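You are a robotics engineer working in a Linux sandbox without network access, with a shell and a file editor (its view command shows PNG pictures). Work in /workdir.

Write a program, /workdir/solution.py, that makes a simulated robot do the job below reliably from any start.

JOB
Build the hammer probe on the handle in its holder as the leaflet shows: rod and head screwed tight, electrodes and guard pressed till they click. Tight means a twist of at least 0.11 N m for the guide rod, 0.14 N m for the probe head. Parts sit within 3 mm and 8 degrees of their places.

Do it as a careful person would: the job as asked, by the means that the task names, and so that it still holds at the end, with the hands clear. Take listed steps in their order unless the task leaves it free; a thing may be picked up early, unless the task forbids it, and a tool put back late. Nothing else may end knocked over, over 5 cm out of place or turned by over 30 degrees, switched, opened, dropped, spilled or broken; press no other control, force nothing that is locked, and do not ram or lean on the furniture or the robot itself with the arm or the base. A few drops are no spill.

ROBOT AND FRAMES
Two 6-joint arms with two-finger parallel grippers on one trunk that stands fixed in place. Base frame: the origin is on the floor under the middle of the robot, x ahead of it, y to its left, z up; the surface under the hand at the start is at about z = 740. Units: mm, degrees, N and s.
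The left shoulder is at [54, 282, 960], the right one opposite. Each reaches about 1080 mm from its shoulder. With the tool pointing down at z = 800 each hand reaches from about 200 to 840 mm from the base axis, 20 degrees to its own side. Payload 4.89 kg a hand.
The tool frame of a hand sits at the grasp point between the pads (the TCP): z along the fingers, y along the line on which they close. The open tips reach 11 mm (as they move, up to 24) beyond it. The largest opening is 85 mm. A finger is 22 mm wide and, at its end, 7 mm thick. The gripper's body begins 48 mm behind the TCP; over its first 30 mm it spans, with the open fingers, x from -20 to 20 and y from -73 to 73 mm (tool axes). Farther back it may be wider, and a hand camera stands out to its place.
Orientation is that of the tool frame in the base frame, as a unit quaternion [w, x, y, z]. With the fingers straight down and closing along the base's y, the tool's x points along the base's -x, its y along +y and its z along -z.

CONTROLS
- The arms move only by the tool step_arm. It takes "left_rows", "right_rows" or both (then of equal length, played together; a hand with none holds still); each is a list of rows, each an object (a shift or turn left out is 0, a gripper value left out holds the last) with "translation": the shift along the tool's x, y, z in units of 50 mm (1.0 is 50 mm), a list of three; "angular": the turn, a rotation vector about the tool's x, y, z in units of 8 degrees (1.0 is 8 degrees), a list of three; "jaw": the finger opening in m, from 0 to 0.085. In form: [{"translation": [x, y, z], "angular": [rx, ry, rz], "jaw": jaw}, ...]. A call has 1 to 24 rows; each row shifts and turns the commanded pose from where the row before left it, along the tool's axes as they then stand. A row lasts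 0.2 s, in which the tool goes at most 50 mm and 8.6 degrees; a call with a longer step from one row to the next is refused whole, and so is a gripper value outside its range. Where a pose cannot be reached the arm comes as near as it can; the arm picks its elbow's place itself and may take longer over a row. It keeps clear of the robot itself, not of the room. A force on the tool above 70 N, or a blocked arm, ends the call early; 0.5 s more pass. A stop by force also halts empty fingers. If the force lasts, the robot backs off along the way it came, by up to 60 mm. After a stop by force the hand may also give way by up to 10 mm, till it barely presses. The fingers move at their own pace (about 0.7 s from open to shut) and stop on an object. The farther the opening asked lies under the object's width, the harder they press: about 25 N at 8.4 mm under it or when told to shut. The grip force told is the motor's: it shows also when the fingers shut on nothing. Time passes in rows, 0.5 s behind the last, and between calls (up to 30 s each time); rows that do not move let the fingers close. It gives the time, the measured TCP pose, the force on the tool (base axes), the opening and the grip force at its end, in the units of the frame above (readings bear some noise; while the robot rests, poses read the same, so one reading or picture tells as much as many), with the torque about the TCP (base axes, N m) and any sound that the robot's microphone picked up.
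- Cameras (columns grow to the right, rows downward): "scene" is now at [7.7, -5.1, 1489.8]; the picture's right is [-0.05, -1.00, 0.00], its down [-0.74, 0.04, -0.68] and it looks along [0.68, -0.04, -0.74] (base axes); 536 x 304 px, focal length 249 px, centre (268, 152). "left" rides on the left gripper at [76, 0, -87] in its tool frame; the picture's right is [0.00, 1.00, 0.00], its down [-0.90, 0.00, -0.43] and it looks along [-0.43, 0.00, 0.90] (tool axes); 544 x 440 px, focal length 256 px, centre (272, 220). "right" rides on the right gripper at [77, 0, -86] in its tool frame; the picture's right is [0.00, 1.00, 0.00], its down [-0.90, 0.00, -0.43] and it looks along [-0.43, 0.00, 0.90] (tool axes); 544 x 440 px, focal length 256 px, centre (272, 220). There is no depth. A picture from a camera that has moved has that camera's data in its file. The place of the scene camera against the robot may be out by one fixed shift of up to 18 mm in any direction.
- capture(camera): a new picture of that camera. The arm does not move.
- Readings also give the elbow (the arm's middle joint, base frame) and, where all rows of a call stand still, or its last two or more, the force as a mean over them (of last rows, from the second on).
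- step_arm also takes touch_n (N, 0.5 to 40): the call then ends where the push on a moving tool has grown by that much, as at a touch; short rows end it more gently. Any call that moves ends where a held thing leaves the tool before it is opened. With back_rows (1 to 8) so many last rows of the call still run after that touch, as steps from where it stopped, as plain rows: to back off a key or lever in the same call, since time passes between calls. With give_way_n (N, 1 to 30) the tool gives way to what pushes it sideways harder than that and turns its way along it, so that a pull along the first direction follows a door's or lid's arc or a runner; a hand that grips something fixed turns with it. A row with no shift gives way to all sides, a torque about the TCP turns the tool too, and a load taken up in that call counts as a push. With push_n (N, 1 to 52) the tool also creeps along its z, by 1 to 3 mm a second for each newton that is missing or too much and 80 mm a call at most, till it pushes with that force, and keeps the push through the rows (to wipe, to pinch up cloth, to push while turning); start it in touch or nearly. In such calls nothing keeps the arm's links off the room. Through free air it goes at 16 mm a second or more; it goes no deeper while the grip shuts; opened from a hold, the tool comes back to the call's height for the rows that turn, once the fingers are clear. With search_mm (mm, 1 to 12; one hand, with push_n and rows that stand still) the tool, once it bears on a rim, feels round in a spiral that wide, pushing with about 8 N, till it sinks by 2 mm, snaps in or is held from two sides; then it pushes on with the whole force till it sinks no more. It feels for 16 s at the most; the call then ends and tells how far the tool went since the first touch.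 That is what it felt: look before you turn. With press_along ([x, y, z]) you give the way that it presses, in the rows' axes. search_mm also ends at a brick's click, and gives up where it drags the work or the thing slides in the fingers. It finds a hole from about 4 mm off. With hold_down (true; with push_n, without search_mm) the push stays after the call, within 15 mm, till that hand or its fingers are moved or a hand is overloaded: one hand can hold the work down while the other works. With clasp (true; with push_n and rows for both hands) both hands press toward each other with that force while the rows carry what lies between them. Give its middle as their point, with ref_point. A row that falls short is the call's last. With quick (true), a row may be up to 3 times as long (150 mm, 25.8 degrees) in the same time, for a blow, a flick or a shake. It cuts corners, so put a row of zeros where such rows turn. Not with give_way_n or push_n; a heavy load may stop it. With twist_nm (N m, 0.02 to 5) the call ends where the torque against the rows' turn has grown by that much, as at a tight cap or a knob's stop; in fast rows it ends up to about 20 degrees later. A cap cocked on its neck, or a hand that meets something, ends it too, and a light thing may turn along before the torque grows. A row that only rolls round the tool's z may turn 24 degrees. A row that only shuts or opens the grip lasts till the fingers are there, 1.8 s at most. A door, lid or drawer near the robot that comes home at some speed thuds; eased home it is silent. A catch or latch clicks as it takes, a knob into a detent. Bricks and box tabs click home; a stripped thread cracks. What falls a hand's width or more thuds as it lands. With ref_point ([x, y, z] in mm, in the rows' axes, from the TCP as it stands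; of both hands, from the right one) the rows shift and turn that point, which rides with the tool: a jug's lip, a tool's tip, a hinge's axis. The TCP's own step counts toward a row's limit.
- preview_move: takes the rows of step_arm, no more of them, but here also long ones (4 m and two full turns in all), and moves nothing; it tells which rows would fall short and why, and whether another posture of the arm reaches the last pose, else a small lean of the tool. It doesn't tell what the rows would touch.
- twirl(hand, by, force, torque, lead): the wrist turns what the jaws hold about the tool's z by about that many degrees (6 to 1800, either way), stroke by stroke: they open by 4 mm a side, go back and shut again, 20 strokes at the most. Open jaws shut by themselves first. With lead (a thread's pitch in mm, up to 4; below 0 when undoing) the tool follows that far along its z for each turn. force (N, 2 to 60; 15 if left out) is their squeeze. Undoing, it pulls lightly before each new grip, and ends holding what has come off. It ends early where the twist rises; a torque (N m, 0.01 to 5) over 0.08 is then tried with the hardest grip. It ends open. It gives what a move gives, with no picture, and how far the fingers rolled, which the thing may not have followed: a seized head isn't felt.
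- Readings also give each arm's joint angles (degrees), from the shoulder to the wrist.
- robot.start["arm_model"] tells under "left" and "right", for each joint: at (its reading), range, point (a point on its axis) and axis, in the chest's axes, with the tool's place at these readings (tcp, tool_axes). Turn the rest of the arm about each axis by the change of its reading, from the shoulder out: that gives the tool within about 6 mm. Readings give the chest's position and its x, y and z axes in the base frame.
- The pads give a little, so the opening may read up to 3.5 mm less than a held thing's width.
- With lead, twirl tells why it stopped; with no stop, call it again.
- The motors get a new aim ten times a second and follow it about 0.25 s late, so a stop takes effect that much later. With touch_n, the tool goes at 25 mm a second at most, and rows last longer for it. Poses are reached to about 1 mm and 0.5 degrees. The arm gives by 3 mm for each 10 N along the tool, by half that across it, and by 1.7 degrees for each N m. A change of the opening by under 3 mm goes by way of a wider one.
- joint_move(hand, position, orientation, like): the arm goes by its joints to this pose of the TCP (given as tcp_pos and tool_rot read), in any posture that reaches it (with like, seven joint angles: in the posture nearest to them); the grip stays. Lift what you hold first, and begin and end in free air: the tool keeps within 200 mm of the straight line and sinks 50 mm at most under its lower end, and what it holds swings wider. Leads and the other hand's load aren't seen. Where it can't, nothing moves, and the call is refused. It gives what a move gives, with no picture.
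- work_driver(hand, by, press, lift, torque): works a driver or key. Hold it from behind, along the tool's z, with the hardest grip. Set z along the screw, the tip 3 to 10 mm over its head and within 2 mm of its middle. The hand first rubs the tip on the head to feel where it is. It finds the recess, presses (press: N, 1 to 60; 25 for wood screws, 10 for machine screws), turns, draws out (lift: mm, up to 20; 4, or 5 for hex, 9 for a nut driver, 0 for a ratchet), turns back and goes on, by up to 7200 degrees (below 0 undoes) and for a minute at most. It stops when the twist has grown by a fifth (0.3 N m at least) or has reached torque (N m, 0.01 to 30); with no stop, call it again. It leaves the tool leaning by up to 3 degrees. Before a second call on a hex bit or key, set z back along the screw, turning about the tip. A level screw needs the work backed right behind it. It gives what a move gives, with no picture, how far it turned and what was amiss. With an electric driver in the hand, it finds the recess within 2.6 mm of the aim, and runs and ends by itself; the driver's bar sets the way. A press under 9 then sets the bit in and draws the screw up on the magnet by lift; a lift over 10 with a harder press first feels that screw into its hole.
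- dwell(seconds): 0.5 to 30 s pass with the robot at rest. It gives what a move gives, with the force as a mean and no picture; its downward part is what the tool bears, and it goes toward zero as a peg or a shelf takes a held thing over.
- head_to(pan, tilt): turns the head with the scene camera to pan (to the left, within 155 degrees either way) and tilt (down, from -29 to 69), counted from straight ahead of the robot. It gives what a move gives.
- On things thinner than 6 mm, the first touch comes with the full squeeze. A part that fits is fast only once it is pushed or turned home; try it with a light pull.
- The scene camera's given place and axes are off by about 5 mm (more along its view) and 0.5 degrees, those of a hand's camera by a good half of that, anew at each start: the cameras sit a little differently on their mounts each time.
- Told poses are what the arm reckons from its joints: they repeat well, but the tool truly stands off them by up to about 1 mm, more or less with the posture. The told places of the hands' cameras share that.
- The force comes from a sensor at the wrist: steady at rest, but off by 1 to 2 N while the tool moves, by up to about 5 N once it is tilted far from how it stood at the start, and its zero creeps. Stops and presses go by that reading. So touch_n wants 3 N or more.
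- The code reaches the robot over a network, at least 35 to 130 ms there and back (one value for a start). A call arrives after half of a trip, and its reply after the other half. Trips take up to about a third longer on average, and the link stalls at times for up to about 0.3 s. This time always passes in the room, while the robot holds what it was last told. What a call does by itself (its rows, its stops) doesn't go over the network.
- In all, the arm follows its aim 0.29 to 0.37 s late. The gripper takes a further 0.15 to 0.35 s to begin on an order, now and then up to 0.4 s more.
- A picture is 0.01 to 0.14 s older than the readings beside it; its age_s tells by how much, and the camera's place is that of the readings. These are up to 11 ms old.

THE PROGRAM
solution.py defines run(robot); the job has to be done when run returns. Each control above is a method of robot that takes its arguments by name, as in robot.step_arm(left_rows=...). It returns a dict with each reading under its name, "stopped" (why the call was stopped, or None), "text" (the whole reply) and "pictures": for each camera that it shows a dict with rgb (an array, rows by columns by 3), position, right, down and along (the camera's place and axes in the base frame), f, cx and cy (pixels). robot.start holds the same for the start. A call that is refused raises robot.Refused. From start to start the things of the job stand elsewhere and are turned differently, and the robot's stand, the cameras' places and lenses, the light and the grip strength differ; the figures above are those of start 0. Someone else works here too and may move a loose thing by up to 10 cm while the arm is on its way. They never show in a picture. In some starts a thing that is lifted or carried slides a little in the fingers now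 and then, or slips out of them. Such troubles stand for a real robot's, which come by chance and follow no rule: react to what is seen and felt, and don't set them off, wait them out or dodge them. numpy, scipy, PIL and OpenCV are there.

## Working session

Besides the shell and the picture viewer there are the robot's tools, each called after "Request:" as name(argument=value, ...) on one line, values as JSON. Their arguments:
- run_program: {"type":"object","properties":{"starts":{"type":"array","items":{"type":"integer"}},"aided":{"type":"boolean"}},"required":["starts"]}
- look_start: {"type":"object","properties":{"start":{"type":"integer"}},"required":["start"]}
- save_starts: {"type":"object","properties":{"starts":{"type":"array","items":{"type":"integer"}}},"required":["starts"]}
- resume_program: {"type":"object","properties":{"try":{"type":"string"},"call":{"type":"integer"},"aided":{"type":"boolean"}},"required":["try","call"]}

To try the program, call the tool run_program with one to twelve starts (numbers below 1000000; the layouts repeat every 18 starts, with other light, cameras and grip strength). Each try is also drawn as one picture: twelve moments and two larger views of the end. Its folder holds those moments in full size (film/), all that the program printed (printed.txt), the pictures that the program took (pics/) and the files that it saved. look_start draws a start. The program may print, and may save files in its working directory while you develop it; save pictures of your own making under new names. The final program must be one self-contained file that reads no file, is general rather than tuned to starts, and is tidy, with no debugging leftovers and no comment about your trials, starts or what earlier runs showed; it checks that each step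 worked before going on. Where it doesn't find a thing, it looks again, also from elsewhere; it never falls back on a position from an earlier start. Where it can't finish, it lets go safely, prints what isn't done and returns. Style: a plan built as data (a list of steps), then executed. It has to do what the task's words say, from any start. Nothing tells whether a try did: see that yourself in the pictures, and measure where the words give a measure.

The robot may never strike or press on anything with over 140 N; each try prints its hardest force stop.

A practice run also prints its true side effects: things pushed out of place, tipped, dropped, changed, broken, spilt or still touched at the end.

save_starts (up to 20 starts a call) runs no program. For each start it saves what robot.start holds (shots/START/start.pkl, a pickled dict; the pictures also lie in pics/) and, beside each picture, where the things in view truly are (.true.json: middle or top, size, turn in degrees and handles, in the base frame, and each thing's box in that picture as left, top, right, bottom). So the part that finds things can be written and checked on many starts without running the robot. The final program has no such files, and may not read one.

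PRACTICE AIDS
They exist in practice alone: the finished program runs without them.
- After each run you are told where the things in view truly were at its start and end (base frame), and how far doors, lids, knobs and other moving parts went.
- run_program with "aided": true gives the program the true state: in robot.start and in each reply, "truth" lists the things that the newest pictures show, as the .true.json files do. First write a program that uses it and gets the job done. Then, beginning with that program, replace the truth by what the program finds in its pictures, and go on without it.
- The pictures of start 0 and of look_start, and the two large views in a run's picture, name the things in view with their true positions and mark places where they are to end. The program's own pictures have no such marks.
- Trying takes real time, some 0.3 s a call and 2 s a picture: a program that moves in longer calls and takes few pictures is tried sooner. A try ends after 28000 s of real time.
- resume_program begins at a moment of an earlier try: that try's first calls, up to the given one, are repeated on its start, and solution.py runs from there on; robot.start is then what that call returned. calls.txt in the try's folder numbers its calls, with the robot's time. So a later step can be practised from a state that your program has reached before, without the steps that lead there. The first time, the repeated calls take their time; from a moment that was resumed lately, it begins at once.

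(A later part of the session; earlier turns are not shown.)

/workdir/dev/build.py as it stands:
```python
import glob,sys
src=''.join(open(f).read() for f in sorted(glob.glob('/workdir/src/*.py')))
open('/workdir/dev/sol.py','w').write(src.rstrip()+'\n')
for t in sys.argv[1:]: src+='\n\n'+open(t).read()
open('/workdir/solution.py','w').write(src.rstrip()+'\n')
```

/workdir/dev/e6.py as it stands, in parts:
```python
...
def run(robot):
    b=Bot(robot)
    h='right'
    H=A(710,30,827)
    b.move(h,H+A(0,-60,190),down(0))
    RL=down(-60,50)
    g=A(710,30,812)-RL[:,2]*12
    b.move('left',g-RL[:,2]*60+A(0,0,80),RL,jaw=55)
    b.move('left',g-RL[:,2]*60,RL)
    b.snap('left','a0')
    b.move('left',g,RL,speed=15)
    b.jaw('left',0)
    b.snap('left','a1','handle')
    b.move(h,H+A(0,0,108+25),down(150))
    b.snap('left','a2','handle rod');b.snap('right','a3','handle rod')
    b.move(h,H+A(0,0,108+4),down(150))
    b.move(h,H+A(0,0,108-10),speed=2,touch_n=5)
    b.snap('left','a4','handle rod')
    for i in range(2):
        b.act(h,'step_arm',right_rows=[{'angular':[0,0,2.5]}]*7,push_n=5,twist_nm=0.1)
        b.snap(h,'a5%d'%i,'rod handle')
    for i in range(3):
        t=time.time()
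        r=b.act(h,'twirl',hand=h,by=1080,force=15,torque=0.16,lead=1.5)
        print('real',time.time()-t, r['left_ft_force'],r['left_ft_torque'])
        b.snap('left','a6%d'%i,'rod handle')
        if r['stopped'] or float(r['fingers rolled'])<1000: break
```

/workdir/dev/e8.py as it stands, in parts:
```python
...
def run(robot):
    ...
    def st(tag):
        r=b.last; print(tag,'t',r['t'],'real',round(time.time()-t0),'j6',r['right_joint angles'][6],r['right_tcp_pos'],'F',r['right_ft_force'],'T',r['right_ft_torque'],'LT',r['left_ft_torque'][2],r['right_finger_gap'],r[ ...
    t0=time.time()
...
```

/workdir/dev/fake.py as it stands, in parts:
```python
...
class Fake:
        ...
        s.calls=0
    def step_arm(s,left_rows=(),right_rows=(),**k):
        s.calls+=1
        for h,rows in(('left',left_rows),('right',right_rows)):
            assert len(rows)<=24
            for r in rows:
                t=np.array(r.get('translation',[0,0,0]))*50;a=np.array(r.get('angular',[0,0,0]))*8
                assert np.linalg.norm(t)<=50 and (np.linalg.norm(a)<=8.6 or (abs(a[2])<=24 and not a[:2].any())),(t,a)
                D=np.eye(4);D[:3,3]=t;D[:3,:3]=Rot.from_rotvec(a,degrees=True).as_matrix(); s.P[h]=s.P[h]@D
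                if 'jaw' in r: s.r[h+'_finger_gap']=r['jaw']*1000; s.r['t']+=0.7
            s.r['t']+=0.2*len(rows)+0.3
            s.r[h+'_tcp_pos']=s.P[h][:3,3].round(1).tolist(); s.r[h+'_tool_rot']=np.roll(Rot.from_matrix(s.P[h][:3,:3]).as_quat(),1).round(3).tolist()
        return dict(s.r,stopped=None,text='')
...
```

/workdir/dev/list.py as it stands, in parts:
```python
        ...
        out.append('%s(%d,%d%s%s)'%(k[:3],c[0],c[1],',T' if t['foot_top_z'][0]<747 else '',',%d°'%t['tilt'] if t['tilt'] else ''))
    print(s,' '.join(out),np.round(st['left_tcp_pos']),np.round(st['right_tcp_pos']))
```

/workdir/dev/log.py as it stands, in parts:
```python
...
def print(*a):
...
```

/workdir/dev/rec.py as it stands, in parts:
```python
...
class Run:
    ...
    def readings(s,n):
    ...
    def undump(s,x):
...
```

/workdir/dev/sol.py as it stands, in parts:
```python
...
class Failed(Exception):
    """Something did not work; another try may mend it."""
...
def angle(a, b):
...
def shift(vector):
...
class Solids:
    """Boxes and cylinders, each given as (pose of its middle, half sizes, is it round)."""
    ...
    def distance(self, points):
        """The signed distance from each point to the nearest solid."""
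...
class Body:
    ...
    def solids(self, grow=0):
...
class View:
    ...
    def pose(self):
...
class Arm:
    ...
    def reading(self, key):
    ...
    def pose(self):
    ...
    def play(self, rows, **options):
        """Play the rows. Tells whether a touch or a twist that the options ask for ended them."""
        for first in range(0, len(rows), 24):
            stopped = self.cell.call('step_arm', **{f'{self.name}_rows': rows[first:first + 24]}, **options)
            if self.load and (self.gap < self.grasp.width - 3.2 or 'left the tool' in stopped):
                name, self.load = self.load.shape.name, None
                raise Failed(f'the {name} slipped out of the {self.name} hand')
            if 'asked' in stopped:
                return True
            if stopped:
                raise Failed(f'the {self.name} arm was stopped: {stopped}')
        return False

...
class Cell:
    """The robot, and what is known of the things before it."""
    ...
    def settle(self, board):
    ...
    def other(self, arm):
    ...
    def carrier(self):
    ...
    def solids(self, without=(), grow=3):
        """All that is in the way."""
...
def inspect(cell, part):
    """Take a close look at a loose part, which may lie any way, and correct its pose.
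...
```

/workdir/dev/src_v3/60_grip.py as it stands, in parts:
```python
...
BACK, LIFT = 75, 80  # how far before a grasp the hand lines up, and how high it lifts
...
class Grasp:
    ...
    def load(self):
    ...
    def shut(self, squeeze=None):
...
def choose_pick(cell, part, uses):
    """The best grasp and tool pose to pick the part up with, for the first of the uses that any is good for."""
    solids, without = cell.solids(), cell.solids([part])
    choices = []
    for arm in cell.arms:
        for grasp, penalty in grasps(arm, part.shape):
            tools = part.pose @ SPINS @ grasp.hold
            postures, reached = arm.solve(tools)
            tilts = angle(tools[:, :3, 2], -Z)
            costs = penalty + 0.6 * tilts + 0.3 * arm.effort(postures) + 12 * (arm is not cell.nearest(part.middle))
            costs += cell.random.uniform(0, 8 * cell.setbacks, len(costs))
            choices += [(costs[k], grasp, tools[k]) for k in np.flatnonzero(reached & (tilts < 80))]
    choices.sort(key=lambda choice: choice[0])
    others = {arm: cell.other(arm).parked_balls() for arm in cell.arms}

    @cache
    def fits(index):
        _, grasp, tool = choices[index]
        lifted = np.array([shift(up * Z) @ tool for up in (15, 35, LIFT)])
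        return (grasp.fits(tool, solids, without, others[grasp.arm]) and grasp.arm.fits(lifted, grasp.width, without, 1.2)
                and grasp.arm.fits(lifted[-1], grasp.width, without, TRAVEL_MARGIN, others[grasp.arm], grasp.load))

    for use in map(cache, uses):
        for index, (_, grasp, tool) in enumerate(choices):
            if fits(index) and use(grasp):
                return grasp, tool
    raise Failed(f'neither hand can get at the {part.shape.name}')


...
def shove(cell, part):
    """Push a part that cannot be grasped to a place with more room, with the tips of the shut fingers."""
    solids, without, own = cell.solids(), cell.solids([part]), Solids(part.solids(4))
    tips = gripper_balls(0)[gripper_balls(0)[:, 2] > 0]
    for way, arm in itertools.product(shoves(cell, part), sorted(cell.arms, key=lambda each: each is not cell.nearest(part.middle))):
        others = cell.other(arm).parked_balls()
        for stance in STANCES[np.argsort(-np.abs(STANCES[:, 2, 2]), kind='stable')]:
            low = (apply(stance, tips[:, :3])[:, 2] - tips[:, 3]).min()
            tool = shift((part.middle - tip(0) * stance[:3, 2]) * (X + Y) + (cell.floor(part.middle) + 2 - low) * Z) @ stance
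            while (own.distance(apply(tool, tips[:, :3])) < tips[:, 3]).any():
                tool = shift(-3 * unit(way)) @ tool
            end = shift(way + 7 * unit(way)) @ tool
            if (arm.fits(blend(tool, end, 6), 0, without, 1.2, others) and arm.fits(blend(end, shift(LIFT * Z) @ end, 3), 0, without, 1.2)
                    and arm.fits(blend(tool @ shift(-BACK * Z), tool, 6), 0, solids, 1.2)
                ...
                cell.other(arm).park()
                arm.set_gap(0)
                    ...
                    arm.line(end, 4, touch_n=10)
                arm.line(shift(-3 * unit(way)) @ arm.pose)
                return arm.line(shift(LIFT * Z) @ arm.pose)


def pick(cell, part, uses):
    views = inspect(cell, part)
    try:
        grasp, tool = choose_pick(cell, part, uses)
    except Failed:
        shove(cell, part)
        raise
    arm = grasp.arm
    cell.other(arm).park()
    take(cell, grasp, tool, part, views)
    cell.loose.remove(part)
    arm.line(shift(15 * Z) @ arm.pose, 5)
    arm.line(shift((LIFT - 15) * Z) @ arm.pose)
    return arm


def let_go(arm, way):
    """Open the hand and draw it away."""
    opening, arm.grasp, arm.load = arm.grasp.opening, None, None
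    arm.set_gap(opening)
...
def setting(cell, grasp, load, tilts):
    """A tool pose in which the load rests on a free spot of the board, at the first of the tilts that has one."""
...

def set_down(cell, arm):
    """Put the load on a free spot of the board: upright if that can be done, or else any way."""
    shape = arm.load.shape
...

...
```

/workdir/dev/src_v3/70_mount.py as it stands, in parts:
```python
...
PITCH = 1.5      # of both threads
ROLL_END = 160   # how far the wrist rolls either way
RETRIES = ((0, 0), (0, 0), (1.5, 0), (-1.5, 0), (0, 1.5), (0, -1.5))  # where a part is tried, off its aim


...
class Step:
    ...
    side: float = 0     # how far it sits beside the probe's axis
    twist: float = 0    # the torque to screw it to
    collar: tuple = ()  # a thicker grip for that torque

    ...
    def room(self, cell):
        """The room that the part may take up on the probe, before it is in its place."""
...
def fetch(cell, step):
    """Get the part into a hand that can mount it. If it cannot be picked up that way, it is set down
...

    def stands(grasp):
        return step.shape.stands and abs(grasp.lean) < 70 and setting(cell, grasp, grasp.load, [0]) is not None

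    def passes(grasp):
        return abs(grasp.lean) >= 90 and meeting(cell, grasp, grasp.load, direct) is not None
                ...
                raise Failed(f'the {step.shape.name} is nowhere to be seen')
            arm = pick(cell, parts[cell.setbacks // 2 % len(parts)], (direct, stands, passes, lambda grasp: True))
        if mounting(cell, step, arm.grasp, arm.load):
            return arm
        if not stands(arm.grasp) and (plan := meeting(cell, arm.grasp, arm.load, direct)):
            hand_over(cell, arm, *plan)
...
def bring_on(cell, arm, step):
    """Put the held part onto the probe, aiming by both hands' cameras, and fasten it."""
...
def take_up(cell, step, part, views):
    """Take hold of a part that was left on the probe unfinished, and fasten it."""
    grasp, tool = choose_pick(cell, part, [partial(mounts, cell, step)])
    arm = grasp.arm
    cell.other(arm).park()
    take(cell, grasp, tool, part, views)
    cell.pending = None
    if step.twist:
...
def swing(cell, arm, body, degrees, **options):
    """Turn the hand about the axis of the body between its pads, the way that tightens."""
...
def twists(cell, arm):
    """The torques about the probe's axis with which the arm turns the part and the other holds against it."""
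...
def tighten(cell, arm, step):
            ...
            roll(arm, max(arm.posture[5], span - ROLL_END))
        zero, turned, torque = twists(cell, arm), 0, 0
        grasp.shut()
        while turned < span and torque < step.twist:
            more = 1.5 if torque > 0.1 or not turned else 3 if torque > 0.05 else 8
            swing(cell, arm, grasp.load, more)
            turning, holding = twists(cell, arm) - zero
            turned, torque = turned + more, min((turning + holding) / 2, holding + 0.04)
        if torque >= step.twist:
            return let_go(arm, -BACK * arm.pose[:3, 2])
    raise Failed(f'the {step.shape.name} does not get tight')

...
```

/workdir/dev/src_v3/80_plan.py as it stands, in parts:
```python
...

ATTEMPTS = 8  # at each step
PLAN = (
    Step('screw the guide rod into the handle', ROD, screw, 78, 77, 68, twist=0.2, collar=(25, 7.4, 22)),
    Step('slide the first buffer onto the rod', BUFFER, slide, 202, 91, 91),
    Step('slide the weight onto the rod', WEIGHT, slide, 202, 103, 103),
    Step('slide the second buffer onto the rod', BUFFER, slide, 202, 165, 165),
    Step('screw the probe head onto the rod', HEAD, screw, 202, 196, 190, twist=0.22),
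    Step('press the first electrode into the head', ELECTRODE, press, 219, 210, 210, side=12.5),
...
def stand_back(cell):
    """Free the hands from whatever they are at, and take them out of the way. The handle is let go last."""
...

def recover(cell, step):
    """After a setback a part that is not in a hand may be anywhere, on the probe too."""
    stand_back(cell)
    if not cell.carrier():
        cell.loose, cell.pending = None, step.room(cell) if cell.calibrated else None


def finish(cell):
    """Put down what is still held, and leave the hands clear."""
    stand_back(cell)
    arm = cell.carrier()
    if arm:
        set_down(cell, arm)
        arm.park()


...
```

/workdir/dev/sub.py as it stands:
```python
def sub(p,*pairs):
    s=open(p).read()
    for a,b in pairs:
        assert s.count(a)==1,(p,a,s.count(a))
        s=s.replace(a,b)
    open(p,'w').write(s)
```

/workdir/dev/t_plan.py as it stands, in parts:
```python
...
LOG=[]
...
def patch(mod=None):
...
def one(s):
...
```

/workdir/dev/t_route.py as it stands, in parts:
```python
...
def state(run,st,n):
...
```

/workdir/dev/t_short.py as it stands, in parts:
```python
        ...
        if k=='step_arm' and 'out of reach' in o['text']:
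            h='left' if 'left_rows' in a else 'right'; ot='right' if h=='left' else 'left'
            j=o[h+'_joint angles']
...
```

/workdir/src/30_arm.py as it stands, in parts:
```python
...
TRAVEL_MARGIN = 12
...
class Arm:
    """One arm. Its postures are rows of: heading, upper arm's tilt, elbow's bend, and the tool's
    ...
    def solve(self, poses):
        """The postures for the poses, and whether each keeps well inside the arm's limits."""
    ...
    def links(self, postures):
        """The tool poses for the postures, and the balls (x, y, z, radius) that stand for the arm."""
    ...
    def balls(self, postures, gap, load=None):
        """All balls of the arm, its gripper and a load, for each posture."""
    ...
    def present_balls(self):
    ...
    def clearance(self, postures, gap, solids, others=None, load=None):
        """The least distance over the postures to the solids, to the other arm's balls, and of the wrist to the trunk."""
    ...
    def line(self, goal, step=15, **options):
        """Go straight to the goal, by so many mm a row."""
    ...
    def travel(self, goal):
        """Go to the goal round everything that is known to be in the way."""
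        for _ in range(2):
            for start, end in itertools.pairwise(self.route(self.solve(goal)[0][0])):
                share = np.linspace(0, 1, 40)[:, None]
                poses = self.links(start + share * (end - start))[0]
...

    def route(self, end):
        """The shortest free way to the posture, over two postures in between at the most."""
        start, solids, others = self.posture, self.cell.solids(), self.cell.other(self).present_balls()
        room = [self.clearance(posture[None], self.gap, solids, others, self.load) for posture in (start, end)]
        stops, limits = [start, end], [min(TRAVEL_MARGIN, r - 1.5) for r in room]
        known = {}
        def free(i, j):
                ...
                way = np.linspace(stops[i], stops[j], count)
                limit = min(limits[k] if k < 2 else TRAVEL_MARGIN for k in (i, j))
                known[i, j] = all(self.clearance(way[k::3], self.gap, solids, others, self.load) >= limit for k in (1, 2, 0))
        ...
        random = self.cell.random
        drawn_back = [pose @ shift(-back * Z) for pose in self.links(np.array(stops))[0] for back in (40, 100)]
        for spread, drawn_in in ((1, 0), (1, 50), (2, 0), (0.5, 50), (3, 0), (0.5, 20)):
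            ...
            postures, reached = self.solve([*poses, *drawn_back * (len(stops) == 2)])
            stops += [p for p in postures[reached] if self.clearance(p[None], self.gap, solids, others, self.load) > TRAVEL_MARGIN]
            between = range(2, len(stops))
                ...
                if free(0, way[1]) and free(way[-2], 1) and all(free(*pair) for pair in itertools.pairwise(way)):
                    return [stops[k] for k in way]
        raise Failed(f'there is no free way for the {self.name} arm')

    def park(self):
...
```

```bash
cd /workdir; cat > dev/t_w.py <<'E'
from sol import *
from rec import Run
R=Run('026',64)
k=0
for n,c,a,o in R.rec:
    rows=a.get('left_rows') or a.get('right_rows') or [1]
    if c=='step_arm' and rows==[{}]*3:
        k+=1
        if k==3: print(o['text']); print(list(o))
for st in range(62,70):
    R=Run('026',st); T=[]
    for n,c,a,o in R.rec:
        if c=='step_arm' and 'right_rows' in a and norm(np.subtract(o['left_tcp_pos'],(480,380,1030)))<5: T.append([*o['left_ft_torque'],*o['left_ft_force']])
    print(st,np.round(np.std(np.diff(T,axis=0),axis=0)/2**.5,3))
E
dev/py dev/t_w.py
```

```text
t: 328.5
left_tcp_pos: [707.2, -58.1, 812.9]
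left_tool_rot: [0.337, 0.552, 0.718, -0.257]
left_ft_force: [-3.0, -0.2, 1.4]
left_mean force: [-3.03, -0.11, 1.14]
left_ft_torque: [0.29, -0.11, -0.05]
left_finger_gap: 31.7
left_grip_force: 20.0
left_joint angles: [15.0, 51.1, 0.0, 91.3, 173.4, 48.3, -48.2]
left_elbow: [377.9, 328.1, 1227.1]
right_tcp_pos: [716.0, -81.1, 851.0]
right_tool_rot: [-0.222, 0.766, -0.486, -0.359]
right_ft_force: [2.1, -0.1, -0.6]
right_mean force: [2.07, -0.1, -0.61]
right_ft_torque: [0.0, -0.03, 0.09]
right_finger_gap: 22.0
right_grip_force: 19.6
right_joint angles: [3.0, 47.8, 0.0, 72.3, 95.3, 45.2, -122.6]
right_elbow: [373.9, -397.0, 1246.1]
right joints allow a turn about the tool's z of: [290.0, -50.0]
chest position: [-0.0, 0.0, 959.9]
chest axes: [[1.0, 0.0, 0.0], [0.0, 1.0, 0.0], [0.0, 0.0, 1.0]]
head pan, tilt: [0.0, 46.9]
['stopped', 'text', 't', 'left_tcp_pos', 'left_tool_rot', 'left_ft_force', 'left_mean force', 'left_ft_torque', 'left_finger_gap', 'left_grip_force', 'left_joint angles', 'left_elbow', 'right_tcp_pos', 'right_tool_rot', 'right_ft_force', 'right_mean force', 'right_ft_torque', 'right_finger_gap', 'right_grip_force', 'right_joint angles', 'right_elbow', "right joints allow a turn about the tool's z of", 'chest position', 'chest axes', 'head pan, tilt', 'truth']
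62 [0.032 0.03  0.009 0.206 0.205 0.181]
63 [0.036 0.036 0.005 0.257 0.25  0.234]
64 [0.03  0.033 0.005 0.226 0.209 0.205]
65 [0.024 0.03  0.007 0.205 0.161 0.19 ]
66 [0.038 0.033 0.008 0.232 0.277 0.241]
67 [0.028 0.029 0.007 0.198 0.193 0.203]
68 [0.044 0.045 0.006 0.312 0.307 0.231]
69 [0.052 0.048 0.008 0.323 0.354 0.345]
```

```bash
cd /workdir; cat > dev/t_w.py <<'E'
from sol import *
from rec import Run
for st in (62,64,66,69):
    R=Run('026',st); T=[]
    for n,c,a,o in R.rec:
        if c=='step_arm' and 'right_rows' in a and norm(np.subtract(o['left_tcp_pos'],(480,380,1030)))<5: T.append([*o['left_ft_torque'],*o['left_ft_force']])
    D=np.diff(T,axis=0); k=np.linalg.lstsq(D[:,3:],D[:,:3],rcond=None)[0]
    print(st,np.round(k,3).tolist(),np.round(np.std(D[:,:3]-D[:,3:]@k,axis=0)/2**.5,3))
    c=R.cell; out=[]
    for n,k,a,o in R.rec:
        rows=a.get('left_rows') or a.get('right_rows') or [1]
        if k=='step_arm' and rows==[{}]*3:
            c.readings.update(o); arm=c.arms['right_rows' in a]
            def felt(h,L):
                return (h.reading('ft_torque')+np.cross(L*h.pose[:3,2],h.reading('ft_force')-h.reading('mean force')))[2]
            out.append([felt(h,L)*s for L in(0,0.155) for h,s in((arm,1),(c.other(arm),-1))])
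    if st in(64,69):
        for col in np.array(out).T: print('  ',' '.join('%d'%round(100*x) for x in col))
E
dev/py dev/t_w.py
```

```text
62 [[0.001, 0.135, -0.004], [-0.147, -0.0, -0.002], [-0.0, -0.009, -0.003]] [0.011 0.011 0.009]
64 [[0.003, 0.143, 0.001], [-0.143, 0.0, 0.002], [-0.0, 0.005, -0.003]] [0.006 0.007 0.005]
   -1 3 9 5 14 13 14 16 20 17 15 19 21 -3 -6 -8 -12 -10 -10 -13 15 4 18 19 22 20 21 22 23 23 27 27 2 3 -16 -18 -18 -19 -15 16 22 23 27
   -9 0 5 -3 4 3 6 10 7 5 8 10 13 -11 -13 -20 -20 -21 -21 -23 9 -4 9 10 13 14 16 15 10 13 17 22 -4 -2 -20 -20 -24 -20 -20 7 10 13 20
   -3 4 9 5 13 12 17 15 19 15 14 18 23 -5 -4 -11 -10 -9 -11 -12 17 4 18 19 22 20 21 22 23 23 27 27 2 3 -16 -18 -18 -19 -15 16 22 23 27
   -11 -1 5 -2 2 4 5 7 8 5 7 10 15 -14 -13 -19 -18 -19 -21 -22 8 -4 10 12 14 13 14 14 12 14 18 18 -3 -3 -22 -21 -21 -22 -22 7 14 14 19
66 [[-0.001, 0.138, 0.006], [-0.136, -0.002, 0.002], [0.006, -0.002, 0.01]] [0.006 0.007 0.008]
69 [[-0.003, 0.147, -0.002], [-0.144, 0.002, -0.003], [-0.002, -0.003, 0.001]] [0.009 0.009 0.008]
   20 21 31 34 32 36 34 38 35 30 36 40 46 19 23 -4 -2 -2 7 2 37 37 37 28 28 30 32 39 -3 14 14 17 17 -3 -3 -23 -22 -20 -19 -19 12 16 17 17
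   7 15 16 18 18 15 15 15 17 15 23 20 24 0 -2 -11 -15 -11 -15 -20 21 18 14 5 5 10 17 22 -1 20 17 20 24 -1 -1 -11 -8 -13 -12 -12 15 19 18 24
   20 24 29 35 31 33 37 35 31 35 33 40 46 18 20 0 -2 -2 6 3 37 39 31 26 27 33 33 39 -3 14 14 17 17 -3 -3 -23 -22 -20 -19 -19 12 16 17 17
   6 16 17 20 20 13 17 15 24 12 24 27 27 2 0 -10 -14 -11 -21 -23 27 19 16 8 7 8 17 20 -4 18 18 20 23 -1 -4 -11 -11 -10 -12 -11 13 21 20 20
```

```bash
cd /workdir; cat > /tmp/e.py <<'E'
import sys; sys.path.insert(0,'dev')
from sub import sub
sub('src/70_mount.py',("""    twist: float = 0    # the torque to screw it to
""","""    twist: float = 0    # the least torque to screw it to
"""),("""ROLL_END = 160   # how far the wrist rolls either way
""","""ROLL_END = 160   # how far the wrist rolls either way
TIGHT, TIGHT_ENOUGH = 0.15, 0.06  # the torque over the least one that is aimed at, and that will do if the pads slip
"""),("""        zero, turned, torque = twists(cell, arm), 0, 0
        grasp.shut()
        while turned < span and torque < step.twist:
            more = 1.5 if torque > 0.1 or not turned else 3 if torque > 0.05 else 8
            swing(cell, arm, grasp.load, more)
            turning, holding = twists(cell, arm) - zero
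            turned, torque = turned + more, min((turning + holding) / 2, holding + 0.04)
        if torque >= step.twist:
            return let_go(arm, -BACK * arm.pose[:3, 2])
""","""        zero, turned, torques = np.mean([twists(cell, arm) for _ in range(3)], axis=0), 0, [0, 0, 0]
        grasp.shut()
        while turned < span and np.mean(torques[-3:]) < step.twist + TIGHT:
            more = 2 if max(torques[-3:]) > 0.12 or not turned else 4 if max(torques[-3:]) > 0.06 else 8
            swing(cell, arm, grasp.load, more)
            turning, holding = twists(cell, arm) - zero
            torques.append(min((turning + holding) / 2, holding + 0.04))
            turned += more
        if np.mean(torques[-3:]) > step.twist + TIGHT or np.median(torques[-12:]) > step.twist + TIGHT_ENOUGH:
            return let_go(arm, -BACK * arm.pose[:3, 2])
"""),("""    def stands(grasp):
        return step.shape.stands and abs(grasp.lean) < 70 and setting(cell, grasp, grasp.load, [0]) is not None

""",""),("""            arm = pick(cell, parts[cell.setbacks // 2 % len(parts)], (direct, stands, passes, lambda grasp: True))
""","""            part = parts[cell.setbacks // 2 % len(parts)]
            arm = pick(cell, part, (direct, partial(stands, cell), passes, bool))
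            if arm is None:
                make_room(cell, part)
                raise Failed(f'there was no room to get at the {step.shape.name}')
"""),("if not stands(arm.grasp) and","if not stands(cell, arm.grasp) and"),
("""    grasp, tool = choose_pick(cell, part, [partial(mounts, cell, step)])
    arm = grasp.arm
""","""    grasp, tool = choose_pick(cell, part, [partial(mounts, cell, step)])
    if grasp is None:
        raise Failed(f'neither hand can get at the {step.shape.name}')
    arm = grasp.arm
"""))
sub('src/60_grip.py',("""    \"\"\"The best grasp and tool pose to pick the part up with, for the first of the uses that any is good for.\"\"\"
""","""    \"\"\"The best grasp and tool pose to pick the part up with, for the first of the uses that any is good for.
    Both are None if no hand can get at it.\"\"\"
"""),("""    raise Failed(f'neither hand can get at the {part.shape.name}')
""","""    return None, None
"""),("""    \"\"\"Push a part that cannot be grasped to a place with more room, with the tips of the shut fingers.\"\"\"
""","""    \"\"\"Push the part to a place with more room, with the tips of the shut fingers. Tells whether there was a way to.\"\"\"
"""),("""                return arm.line(shift(LIFT * Z) @ arm.pose)


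def pick(cell, part, uses):
    views = inspect(cell, part)
    try:
        grasp, tool = choose_pick(cell, part, uses)
    except Failed:
        shove(cell, part)
        raise
""","""                arm.line(shift(LIFT * Z) @ arm.pose)
                return True
    return False


def make_room(cell, part):
    \"\"\"Free a part that no hand can get at: push it into the open, or else put a loose neighbour elsewhere.\"\"\"
    if shove(cell, part):
        return
    gaps = {body: Solids(body.solids()).distance(part.balls()[:, :3]).min() for body in cell.loose if body is not part}
    for neighbour in sorted(gaps, key=gaps.get):
        if gaps[neighbour] < 60 and (arm := pick(cell, neighbour, (partial(stands, cell), bool))):
            return set_down(cell, arm)


def pick(cell, part, uses):
    \"\"\"Pick the part up. Gives the arm that has it, or None if no hand can get at it.\"\"\"
    views = inspect(cell, part)
    grasp, tool = choose_pick(cell, part, uses)
    if grasp is None:
        return None
"""),("""def set_down(cell, arm):
""","""def stands(cell, grasp):
    \"\"\"Whether a part that is held this way can be set down upright.\"\"\"
    return grasp.shape.stands and abs(grasp.lean) < 70 and setting(cell, grasp, grasp.load, [0]) is not None


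def set_down(cell, arm):
"""))
sub('src/80_plan.py',("ATTEMPTS = 8","ATTEMPTS = 10"),("twist=0.2,","twist=0.11,"),("twist=0.22","twist=0.14"))
E
python /tmp/e.py; python dev/build.py >/dev/null; grep -n "carrier" src/*.py
```

```text
src/40_cell.py:49:    def carrier(self):
src/70_mount.py:70:        arm = cell.carrier()
src/80_plan.py:40:        if not cell.carrier() and all(body.shape is not step.shape for body in cell.loose or ()):
src/80_plan.py:73:    if not cell.carrier():
src/80_plan.py:80:    arm = cell.carrier()
```

```bash
cd /workdir; cat > /tmp/e.py <<'E'
import sys; sys.path.insert(0,'dev')
from sub import sub
sub('src/70_mount.py',("partial(stands, cell), passes, bool))","partial(stands, cell), passes))"))
sub('src/60_grip.py',("pick(cell, neighbour, (partial(stands, cell), bool))","pick(cell, neighbour, [partial(stands, cell)])"),
("""    \"\"\"Pick the part up. Gives the arm that has it, or None if no hand can get at it.\"\"\"
    views = inspect(cell, part)
    grasp, tool = choose_pick(cell, part, uses)
""","""    \"\"\"Pick the part up, for one of the uses or else any way. Gives the arm that has it, or None if no hand can get at it.\"\"\"
    views = inspect(cell, part)
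    grasp, tool = choose_pick(cell, part, [*uses, lambda grasp: True])
"""))
sub('src/80_plan.py',("""def recover(cell, step):
    \"\"\"After a setback a part that is not in a hand may be anywhere, on the probe too.\"\"\"
    stand_back(cell)
    if not cell.carrier():
        cell.loose, cell.pending = None, step.room(cell) if cell.calibrated else None


def finish(cell):
    \"\"\"Put down what is still held, and leave the hands clear.\"\"\"
    stand_back(cell)
    arm = cell.carrier()
    if arm:
        set_down(cell, arm)
        arm.park()
""","""def clear_hands(cell, keep=None):
    \"\"\"Stand back, and put down what is still held unless it has the shape to keep.\"\"\"
    stand_back(cell)
    arm = cell.carrier()
    if arm and arm.load.shape is not keep:
        set_down(cell, arm)
        arm.park()


def recover(cell, step):
    \"\"\"After a setback a part that is not in a hand may be anywhere, on the probe too.\"\"\"
    clear_hands(cell, keep=step.shape)
    if not cell.carrier():
        cell.loose, cell.pending = None, step.room(cell) if cell.calibrated else None
"""),("            finish(cell)\n","            clear_hands(cell)\n"))
E
python /tmp/e.py; python dev/build.py >/dev/null
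cat > dev/t_room.py <<'E'
from t_plan import *
import t_route
patch()
R,c0=t_route.state('026',67,709)
r=Fake(13); cell=Cell(r); cell.settle(c0.board); cell.probe=c0.probe; cell.loose=c0.loose; cell.calibrated=True
print([(b.shape.name,np.round(b.middle)) for b in cell.loose])
for a in cell.arms: a.park()
step=PLAN[6]
for k in range(2):
    t=time.time()
    try: bring_on(cell,fetch(cell,step),step); print('ok'); break
    except Failed as e: print(e); clear_hands(cell,step.shape)
    print(LOG,[(b.shape.name,np.round(b.middle)) for b in cell.loose],time.time()-t)
print(LOG)
E
dev/py dev/t_room.py
cat > dev/t_w.py <<'E'
from rec import *
R=Run('026',62)
for e in R.vis:
    if e[0]=='best_fit' and e[1]=='inspect' and e[2] in(332,351,373,392):
        cell,part,views=R.undump(e[3]); cell.observe=lambda *a,**k:views
        try: inspect(cell,part); print(e[2],np.round(part.middle,1),round(angle(part.axis,Z)))
        except Failed as x: print(e[2],x)
E
dev/py dev/t_w.py
```

```text
[('guard', array([ 592., -195.,  777.])), ('electrode', array([ 583., -159.,  755.]))]
there was no room to get at the electrode
['gua:r', 'SET_DOWN'] [('electrode', array([ 583., -159.,  755.])), ('guard', array([585., -21., 775.]))] 13.43027138710022
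ok
['gua:r', 'SET_DOWN', 'ele:r90@22']
332 [ 722.4 -285.2  768.5] 0
351 [ 722.3 -284.8  768. ] 0
373 [ 722.4 -285.1  768.2] 0
392 [ 721.9 -284.8  768.7] 1
```

```bash
cd /workdir; cat > dev/over.py <<'E'
# ---- dev: goes on tightening in some starts, to see the head room
_tg=tighten; _lg=let_go
def tighten(cell,arm,step):
    G['tight']=(cell,step)
    try: return _tg(cell,arm,step)
    finally: G['tight']=None
def let_go(arm,way):
    if G.get('tight') and abs(norm(way)-BACK)<0.01 and way@arm.pose[:3,2]<-BACK+0.1:
        (cell,step),g=G['tight'],arm.grasp; G['tight']=None
        loc=sys._getframe(1).f_locals
        _print('tight',step.shape.name,'turned %d/%d'%(loc['turned'],loc['span']),' '.join('%d'%(100*x) for x in loc['torques'][3:]))
        if G.setdefault('over',F['rng'].random()<0.34):
            out=[]
            for _ in range(int(min(loc['span']-loc['turned'],60)/3)):
                swing(cell,arm,g.load,3); out.append(np.mean(twists(cell,arm)-loc['zero']))
                if np.mean(out[-2:])>0.5: break
            _print('over',' '.join('%d'%(100*x) for x in out))
    return _lg(arm,way)
E
dev/py dev/t_plan.py 2>&1 | cut -c1-200
```

```text
0 sim 654 calls 306 cpu 12 rod:l90@69 HAND_OVER rod:r han:l50 rod:r span24 rod:r50@25 buf:l wei:l buf:r hea:l han:r50 hea:l ele:l ele:r gua:l24
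1 sim 659 calls 304 cpu 15 rod:l90@69 HAND_OVER rod:r han:l50 rod:r span24 rod:r50@25 buf:l wei:l buf:r hea:r han:l50 hea:r ele:l ele:r gua:r 
  !! Setback (press the guard onto the head): there is no free way for the right arm 
  !! Setback (press the guard onto the head): there is no free way for the right arm 
  !! Setback (press the guard onto the head): there is no free way for the right arm 
  !! Setback (press the guard onto the head): there is no free way for the right arm 
  !! Setback (press the guard onto the head): there is no free way for the right arm 
  !! Setback (press the guard onto the head): there is no free way for the right arm 
  !! Setback (press the guard onto the head): there is no free way for the right arm
2 sim 673 calls 307 cpu 10 rod:l-90@69 HAND_OVER rod:r han:l50 rod:r span24 rod:r50@25 buf:r wei:l buf:l hea:r han:l50 hea:r ele:r gua:r
3 sim 671 calls 309 cpu 12 rod:l90@69 HAND_OVER rod:r han:l50 rod:r span24 rod:r50@25 buf:r wei:l buf:l hea:r han:l50 hea:r ele:r gua:r
4 sim 645 calls 300 cpu 10 rod:l90@69 HAND_OVER rod:r han:l50 rod:r span24 rod:r50@25 buf:r wei:l buf:r hea:l han:r42 hea:l ele:r gua:r
5 sim 653 calls 304 cpu 11 rod:l90@69 HAND_OVER rod:r han:l50 rod:r span24 rod:r50@25 buf:l wei:l12 buf:r hea:r han:l50 hea:r ele:r gua:r
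6 sim 659 calls 307 cpu 9 rod:l-90@69 HAND_OVER rod:r han:l50 rod:r span24 rod:r50@25 buf:l wei:l buf:r hea:l han:r50 hea:l ele:l ele:r gua:l
7 sim 638 calls 293 cpu 9 rod:l90@69 HAND_OVER rod:r han:l50 rod:r span24 rod:r50@25 buf:r24@8 wei:l buf:r hea:r han:l50 hea:r ele:r gua:r
8 sim 654 calls 298 cpu 10 rod:l90@69 HAND_OVER rod:r han:l50 rod:r span24 rod:r50@25 buf:l wei:l12 buf:r hea:r han:l50 hea:r ele:r gua:r
9 sim 654 calls 302 cpu 10 rod:l90@69 HAND_OVER rod:r han:l50 rod:r span24 rod:r50@25 buf:l-36 wei:l buf:r hea:r han:l50 hea:r ele:r gua:r
10 sim 649 calls 305 cpu 11 rod:l90@69 HAND_OVER rod:r han:l50 rod:r span24 rod:r50@25 buf:r wei:l buf:r hea:r han:l50 hea:r ele:r gua:r
11 sim 684 calls 316 cpu 17 rod:l90@69 HAND_OVER rod:r han:l50 rod:r span24 rod:r50@25 buf:r wei:l buf:l hea:r12 SET_DOWN hea:r han:l50 hea:r ele:r ele:l gua:r
12 sim 693 calls 325 cpu 15 rod:l-90@69 HAND_OVER rod:r han:l50 rod:r span24 rod:r50@25 buf:l wei:l buf:l hea:r24@11 SET_DOWN hea:r han:l50 hea:r ele:l12 ele:l gua:r
13 sim 678 calls 313 cpu 12 rod:l90@69 HAND_OVER rod:r han:l50 rod:r span24 rod:r50@25 buf:r12 wei:l buf:l hea:l han:r50 hea:l ele:l24 ele:r gua:r
14 sim 691 calls 319 cpu 13 rod:l90@69 HAND_OVER rod:r han:l50 rod:r span24 rod:r50@25 buf:r wei:l buf:l hea:r12 SET_DOWN hea:r han:l50 hea:r ele:l12 ele:l gua:r
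15 sim 689 calls 320 cpu 13 rod:l90@69 HAND_OVER rod:r han:l50 rod:r span24 rod:r50@25 buf:r wei:l buf:l hea:l24@11 SET_DOWN hea:r han:l50 hea:r ele:r gua:r
16 sim 643 calls 295 cpu 11 rod:l90@69 HAND_OVER rod:r han:l50 rod:r span24 rod:r50@25 buf:r12o wei:l buf:r hea:l han:r50 hea:l ele:r gua:r
17 sim 673 calls 307 cpu 9 rod:l-90@69 HAND_OVER rod:r han:l50 rod:r span24 rod:r50@25 buf:l wei:l buf:r hea:l han:r50 hea:l ele:r12 ele:l gua:l
```

```bash
cd /workdir; cat > dev/t_w.py <<'E'
from t_plan import *
patch()
rt=sol.Arm.route
def route(a,end):
    try: return rt(a,end)
    except Failed:
        c=a.cell; s=c.solids(); o=c.other(a).present_balls()
        print([f.name for f in traceback.extract_stack()][-6:-1],a.name,np.round(a.posture),np.round(end),np.round(a.pose[:3,3]),np.round(a.links(end[None])[0][0,:3,3]),
          [round(float(a.clearance(p[None],a.gap,s,oo,a.load))) for p in(a.posture,end) for oo in(None,o)],np.round(c.other(a).posture))
        raise
sol.Arm.route=route
print(one(1)[-100:])
E
dev/py dev/t_w.py
```

```text
['run', 'carry_out', 'examine', 'observe', 'travel'] right [ 20.  46.  39.   0.   0. 108.] [ 10.  51.  24.  11.  28. 113.] [ 760.  -20. 1049.] [ 771.  -40. 1097.] [6, 6, 19, 19] [ 13. -10. 116.  -0.  -0. -13.]
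['recover', 'clear_hands', 'stand_back', 'park', 'travel'] right [ 20.  46.  39.   0.   0. 108.] [-13. -10. 116.  -0.   0.  13.] [ 760.  -20. 1049.] [ 480. -380. 1030.] [6, 6, 155, 155] [ 13. -10. 116.  -0.  -0. -13.]
['recover', 'clear_hands', 'stand_back', 'park', 'travel'] right [ 20.  46.  39.   0.   0. 108.] [-13. -10. 116.  -0.   0.  13.] [ 760.  -20. 1049.] [ 480. -380. 1030.] [6, 6, 155, 155] [ 13. -10. 116.  -0.  -0. -13.]
['recover', 'clear_hands', 'stand_back', 'park', 'travel'] right [ 20.  46.  39.   0.   0. 108.] [-13. -10. 116.  -0.   0.  13.] [ 760.  -20. 1049.] [ 480. -380. 1030.] [6, 6, 155, 155] [ 13. -10. 116.  -0.  -0. -13.]
['recover', 'clear_hands', 'stand_back', 'park', 'travel'] right [ 20.  46.  39.   0.   0. 108.] [-13. -10. 116.  -0.   0.  13.] [ 760.  -20. 1049.] [ 480. -380. 1030.] [6, 6, 155, 155] [ 13. -10. 116.  -0.  -0. -13.]
['recover', 'clear_hands', 'stand_back', 'park', 'travel'] right [ 20.  46.  39.   0.   0. 108.] [-13. -10. 116.  -0.   0.  13.] [ 760.  -20. 1049.] [ 480. -380. 1030.] [6, 6, 155, 155] [ 13. -10. 116.  -0.  -0. -13.]
['recover', 'clear_hands', 'stand_back', 'park', 'travel'] right [ 20.  46.  39.   0.   0. 108.] [-13. -10. 116.  -0.   0.  13.] [ 760.  -20. 1049.] [ 480. -380. 1030.] [6, 6, 155, 155] [ 13. -10. 116.  -0.  -0. -13.]
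 the right arm 
  !! Setback (press the guard onto the head): there is no free way for the right arm
```

```bash
cd /workdir; cat > /tmp/e.py <<'E'
import sys; sys.path.insert(0,'dev')
from sub import sub
sub('src/30_arm.py',("""        for _ in range(2):
            for start, end in itertools.pairwise(self.route(self.solve(goal)[0][0])):
""","""        posture = self.solve(goal)[0][0]
        for _ in range(2):
            route = self.route(posture, TRAVEL_MARGIN) or self.route(posture, TRAVEL_MARGIN / 2)
            if route is None:
                raise Failed(f'there is no free way for the {self.name} arm')
            for start, end in itertools.pairwise(route):
"""),("""    def route(self, end):
        \"\"\"The shortest free way to the posture, over two postures in between at the most.\"\"\"
""","""    def route(self, end, margin):
        \"\"\"The shortest way to the posture that keeps the margin, over two postures in between at the most.\"\"\"
"""),("[min(TRAVEL_MARGIN, r - 1.5) for r in room]","[min(margin, r) - 1.5 for r in room]"),
("limits[k] if k < 2 else TRAVEL_MARGIN for","limits[k] if k < 2 else margin for"),
("for back in (40, 100)]","for back in (30, 50, 100)]"),
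("self.load) > TRAVEL_MARGIN]","self.load) > margin]"),
("""                    return [stops[k] for k in way]
        raise Failed(f'there is no free way for the {self.name} arm')
""","""                    return [stops[k] for k in way]
        return None
"""))
E
python /tmp/e.py; python dev/build.py >/dev/null
cat > dev/t_w.py <<'E'
from t_plan import *
patch()
rt=sol.Arm.route
def route(a,end,m):
    o=rt(a,end,m)
    if o is None: LOG.append('\n NOROUTE%d %s '%(m,[f.name for f in traceback.extract_stack()][-5:-2]))
    return o
sol.Arm.route=route
ci=sol.Cell.__init__
SEED=[0]
def init(c,r): ci(c,r); c.random=np.random.default_rng(SEED[0])
sol.Cell.__init__=init
def f(a):
    SEED[0]=a[1]; o=one(a[0]); return '%s '%(a,)+(o if '\n' in o else o[:26])
with Pool(2) as p:
    for o in p.imap(f,[(s,k) for k in (0,1,2) for s in range(18)]):
        if '\n' in o: print(o,flush=True)
E
dev/py dev/t_w.py
```

```text
(no output)
```

```bash
cd /workdir; cp -r src dev/src_v4; python dev/build.py dev/log.py dev/fault.py dev/over.py; python -c "import ast;ast.parse(open('solution.py').read())"; python -m pyflakes dev/sol.py 2>/dev/null | head
```

```text
(no output)
```

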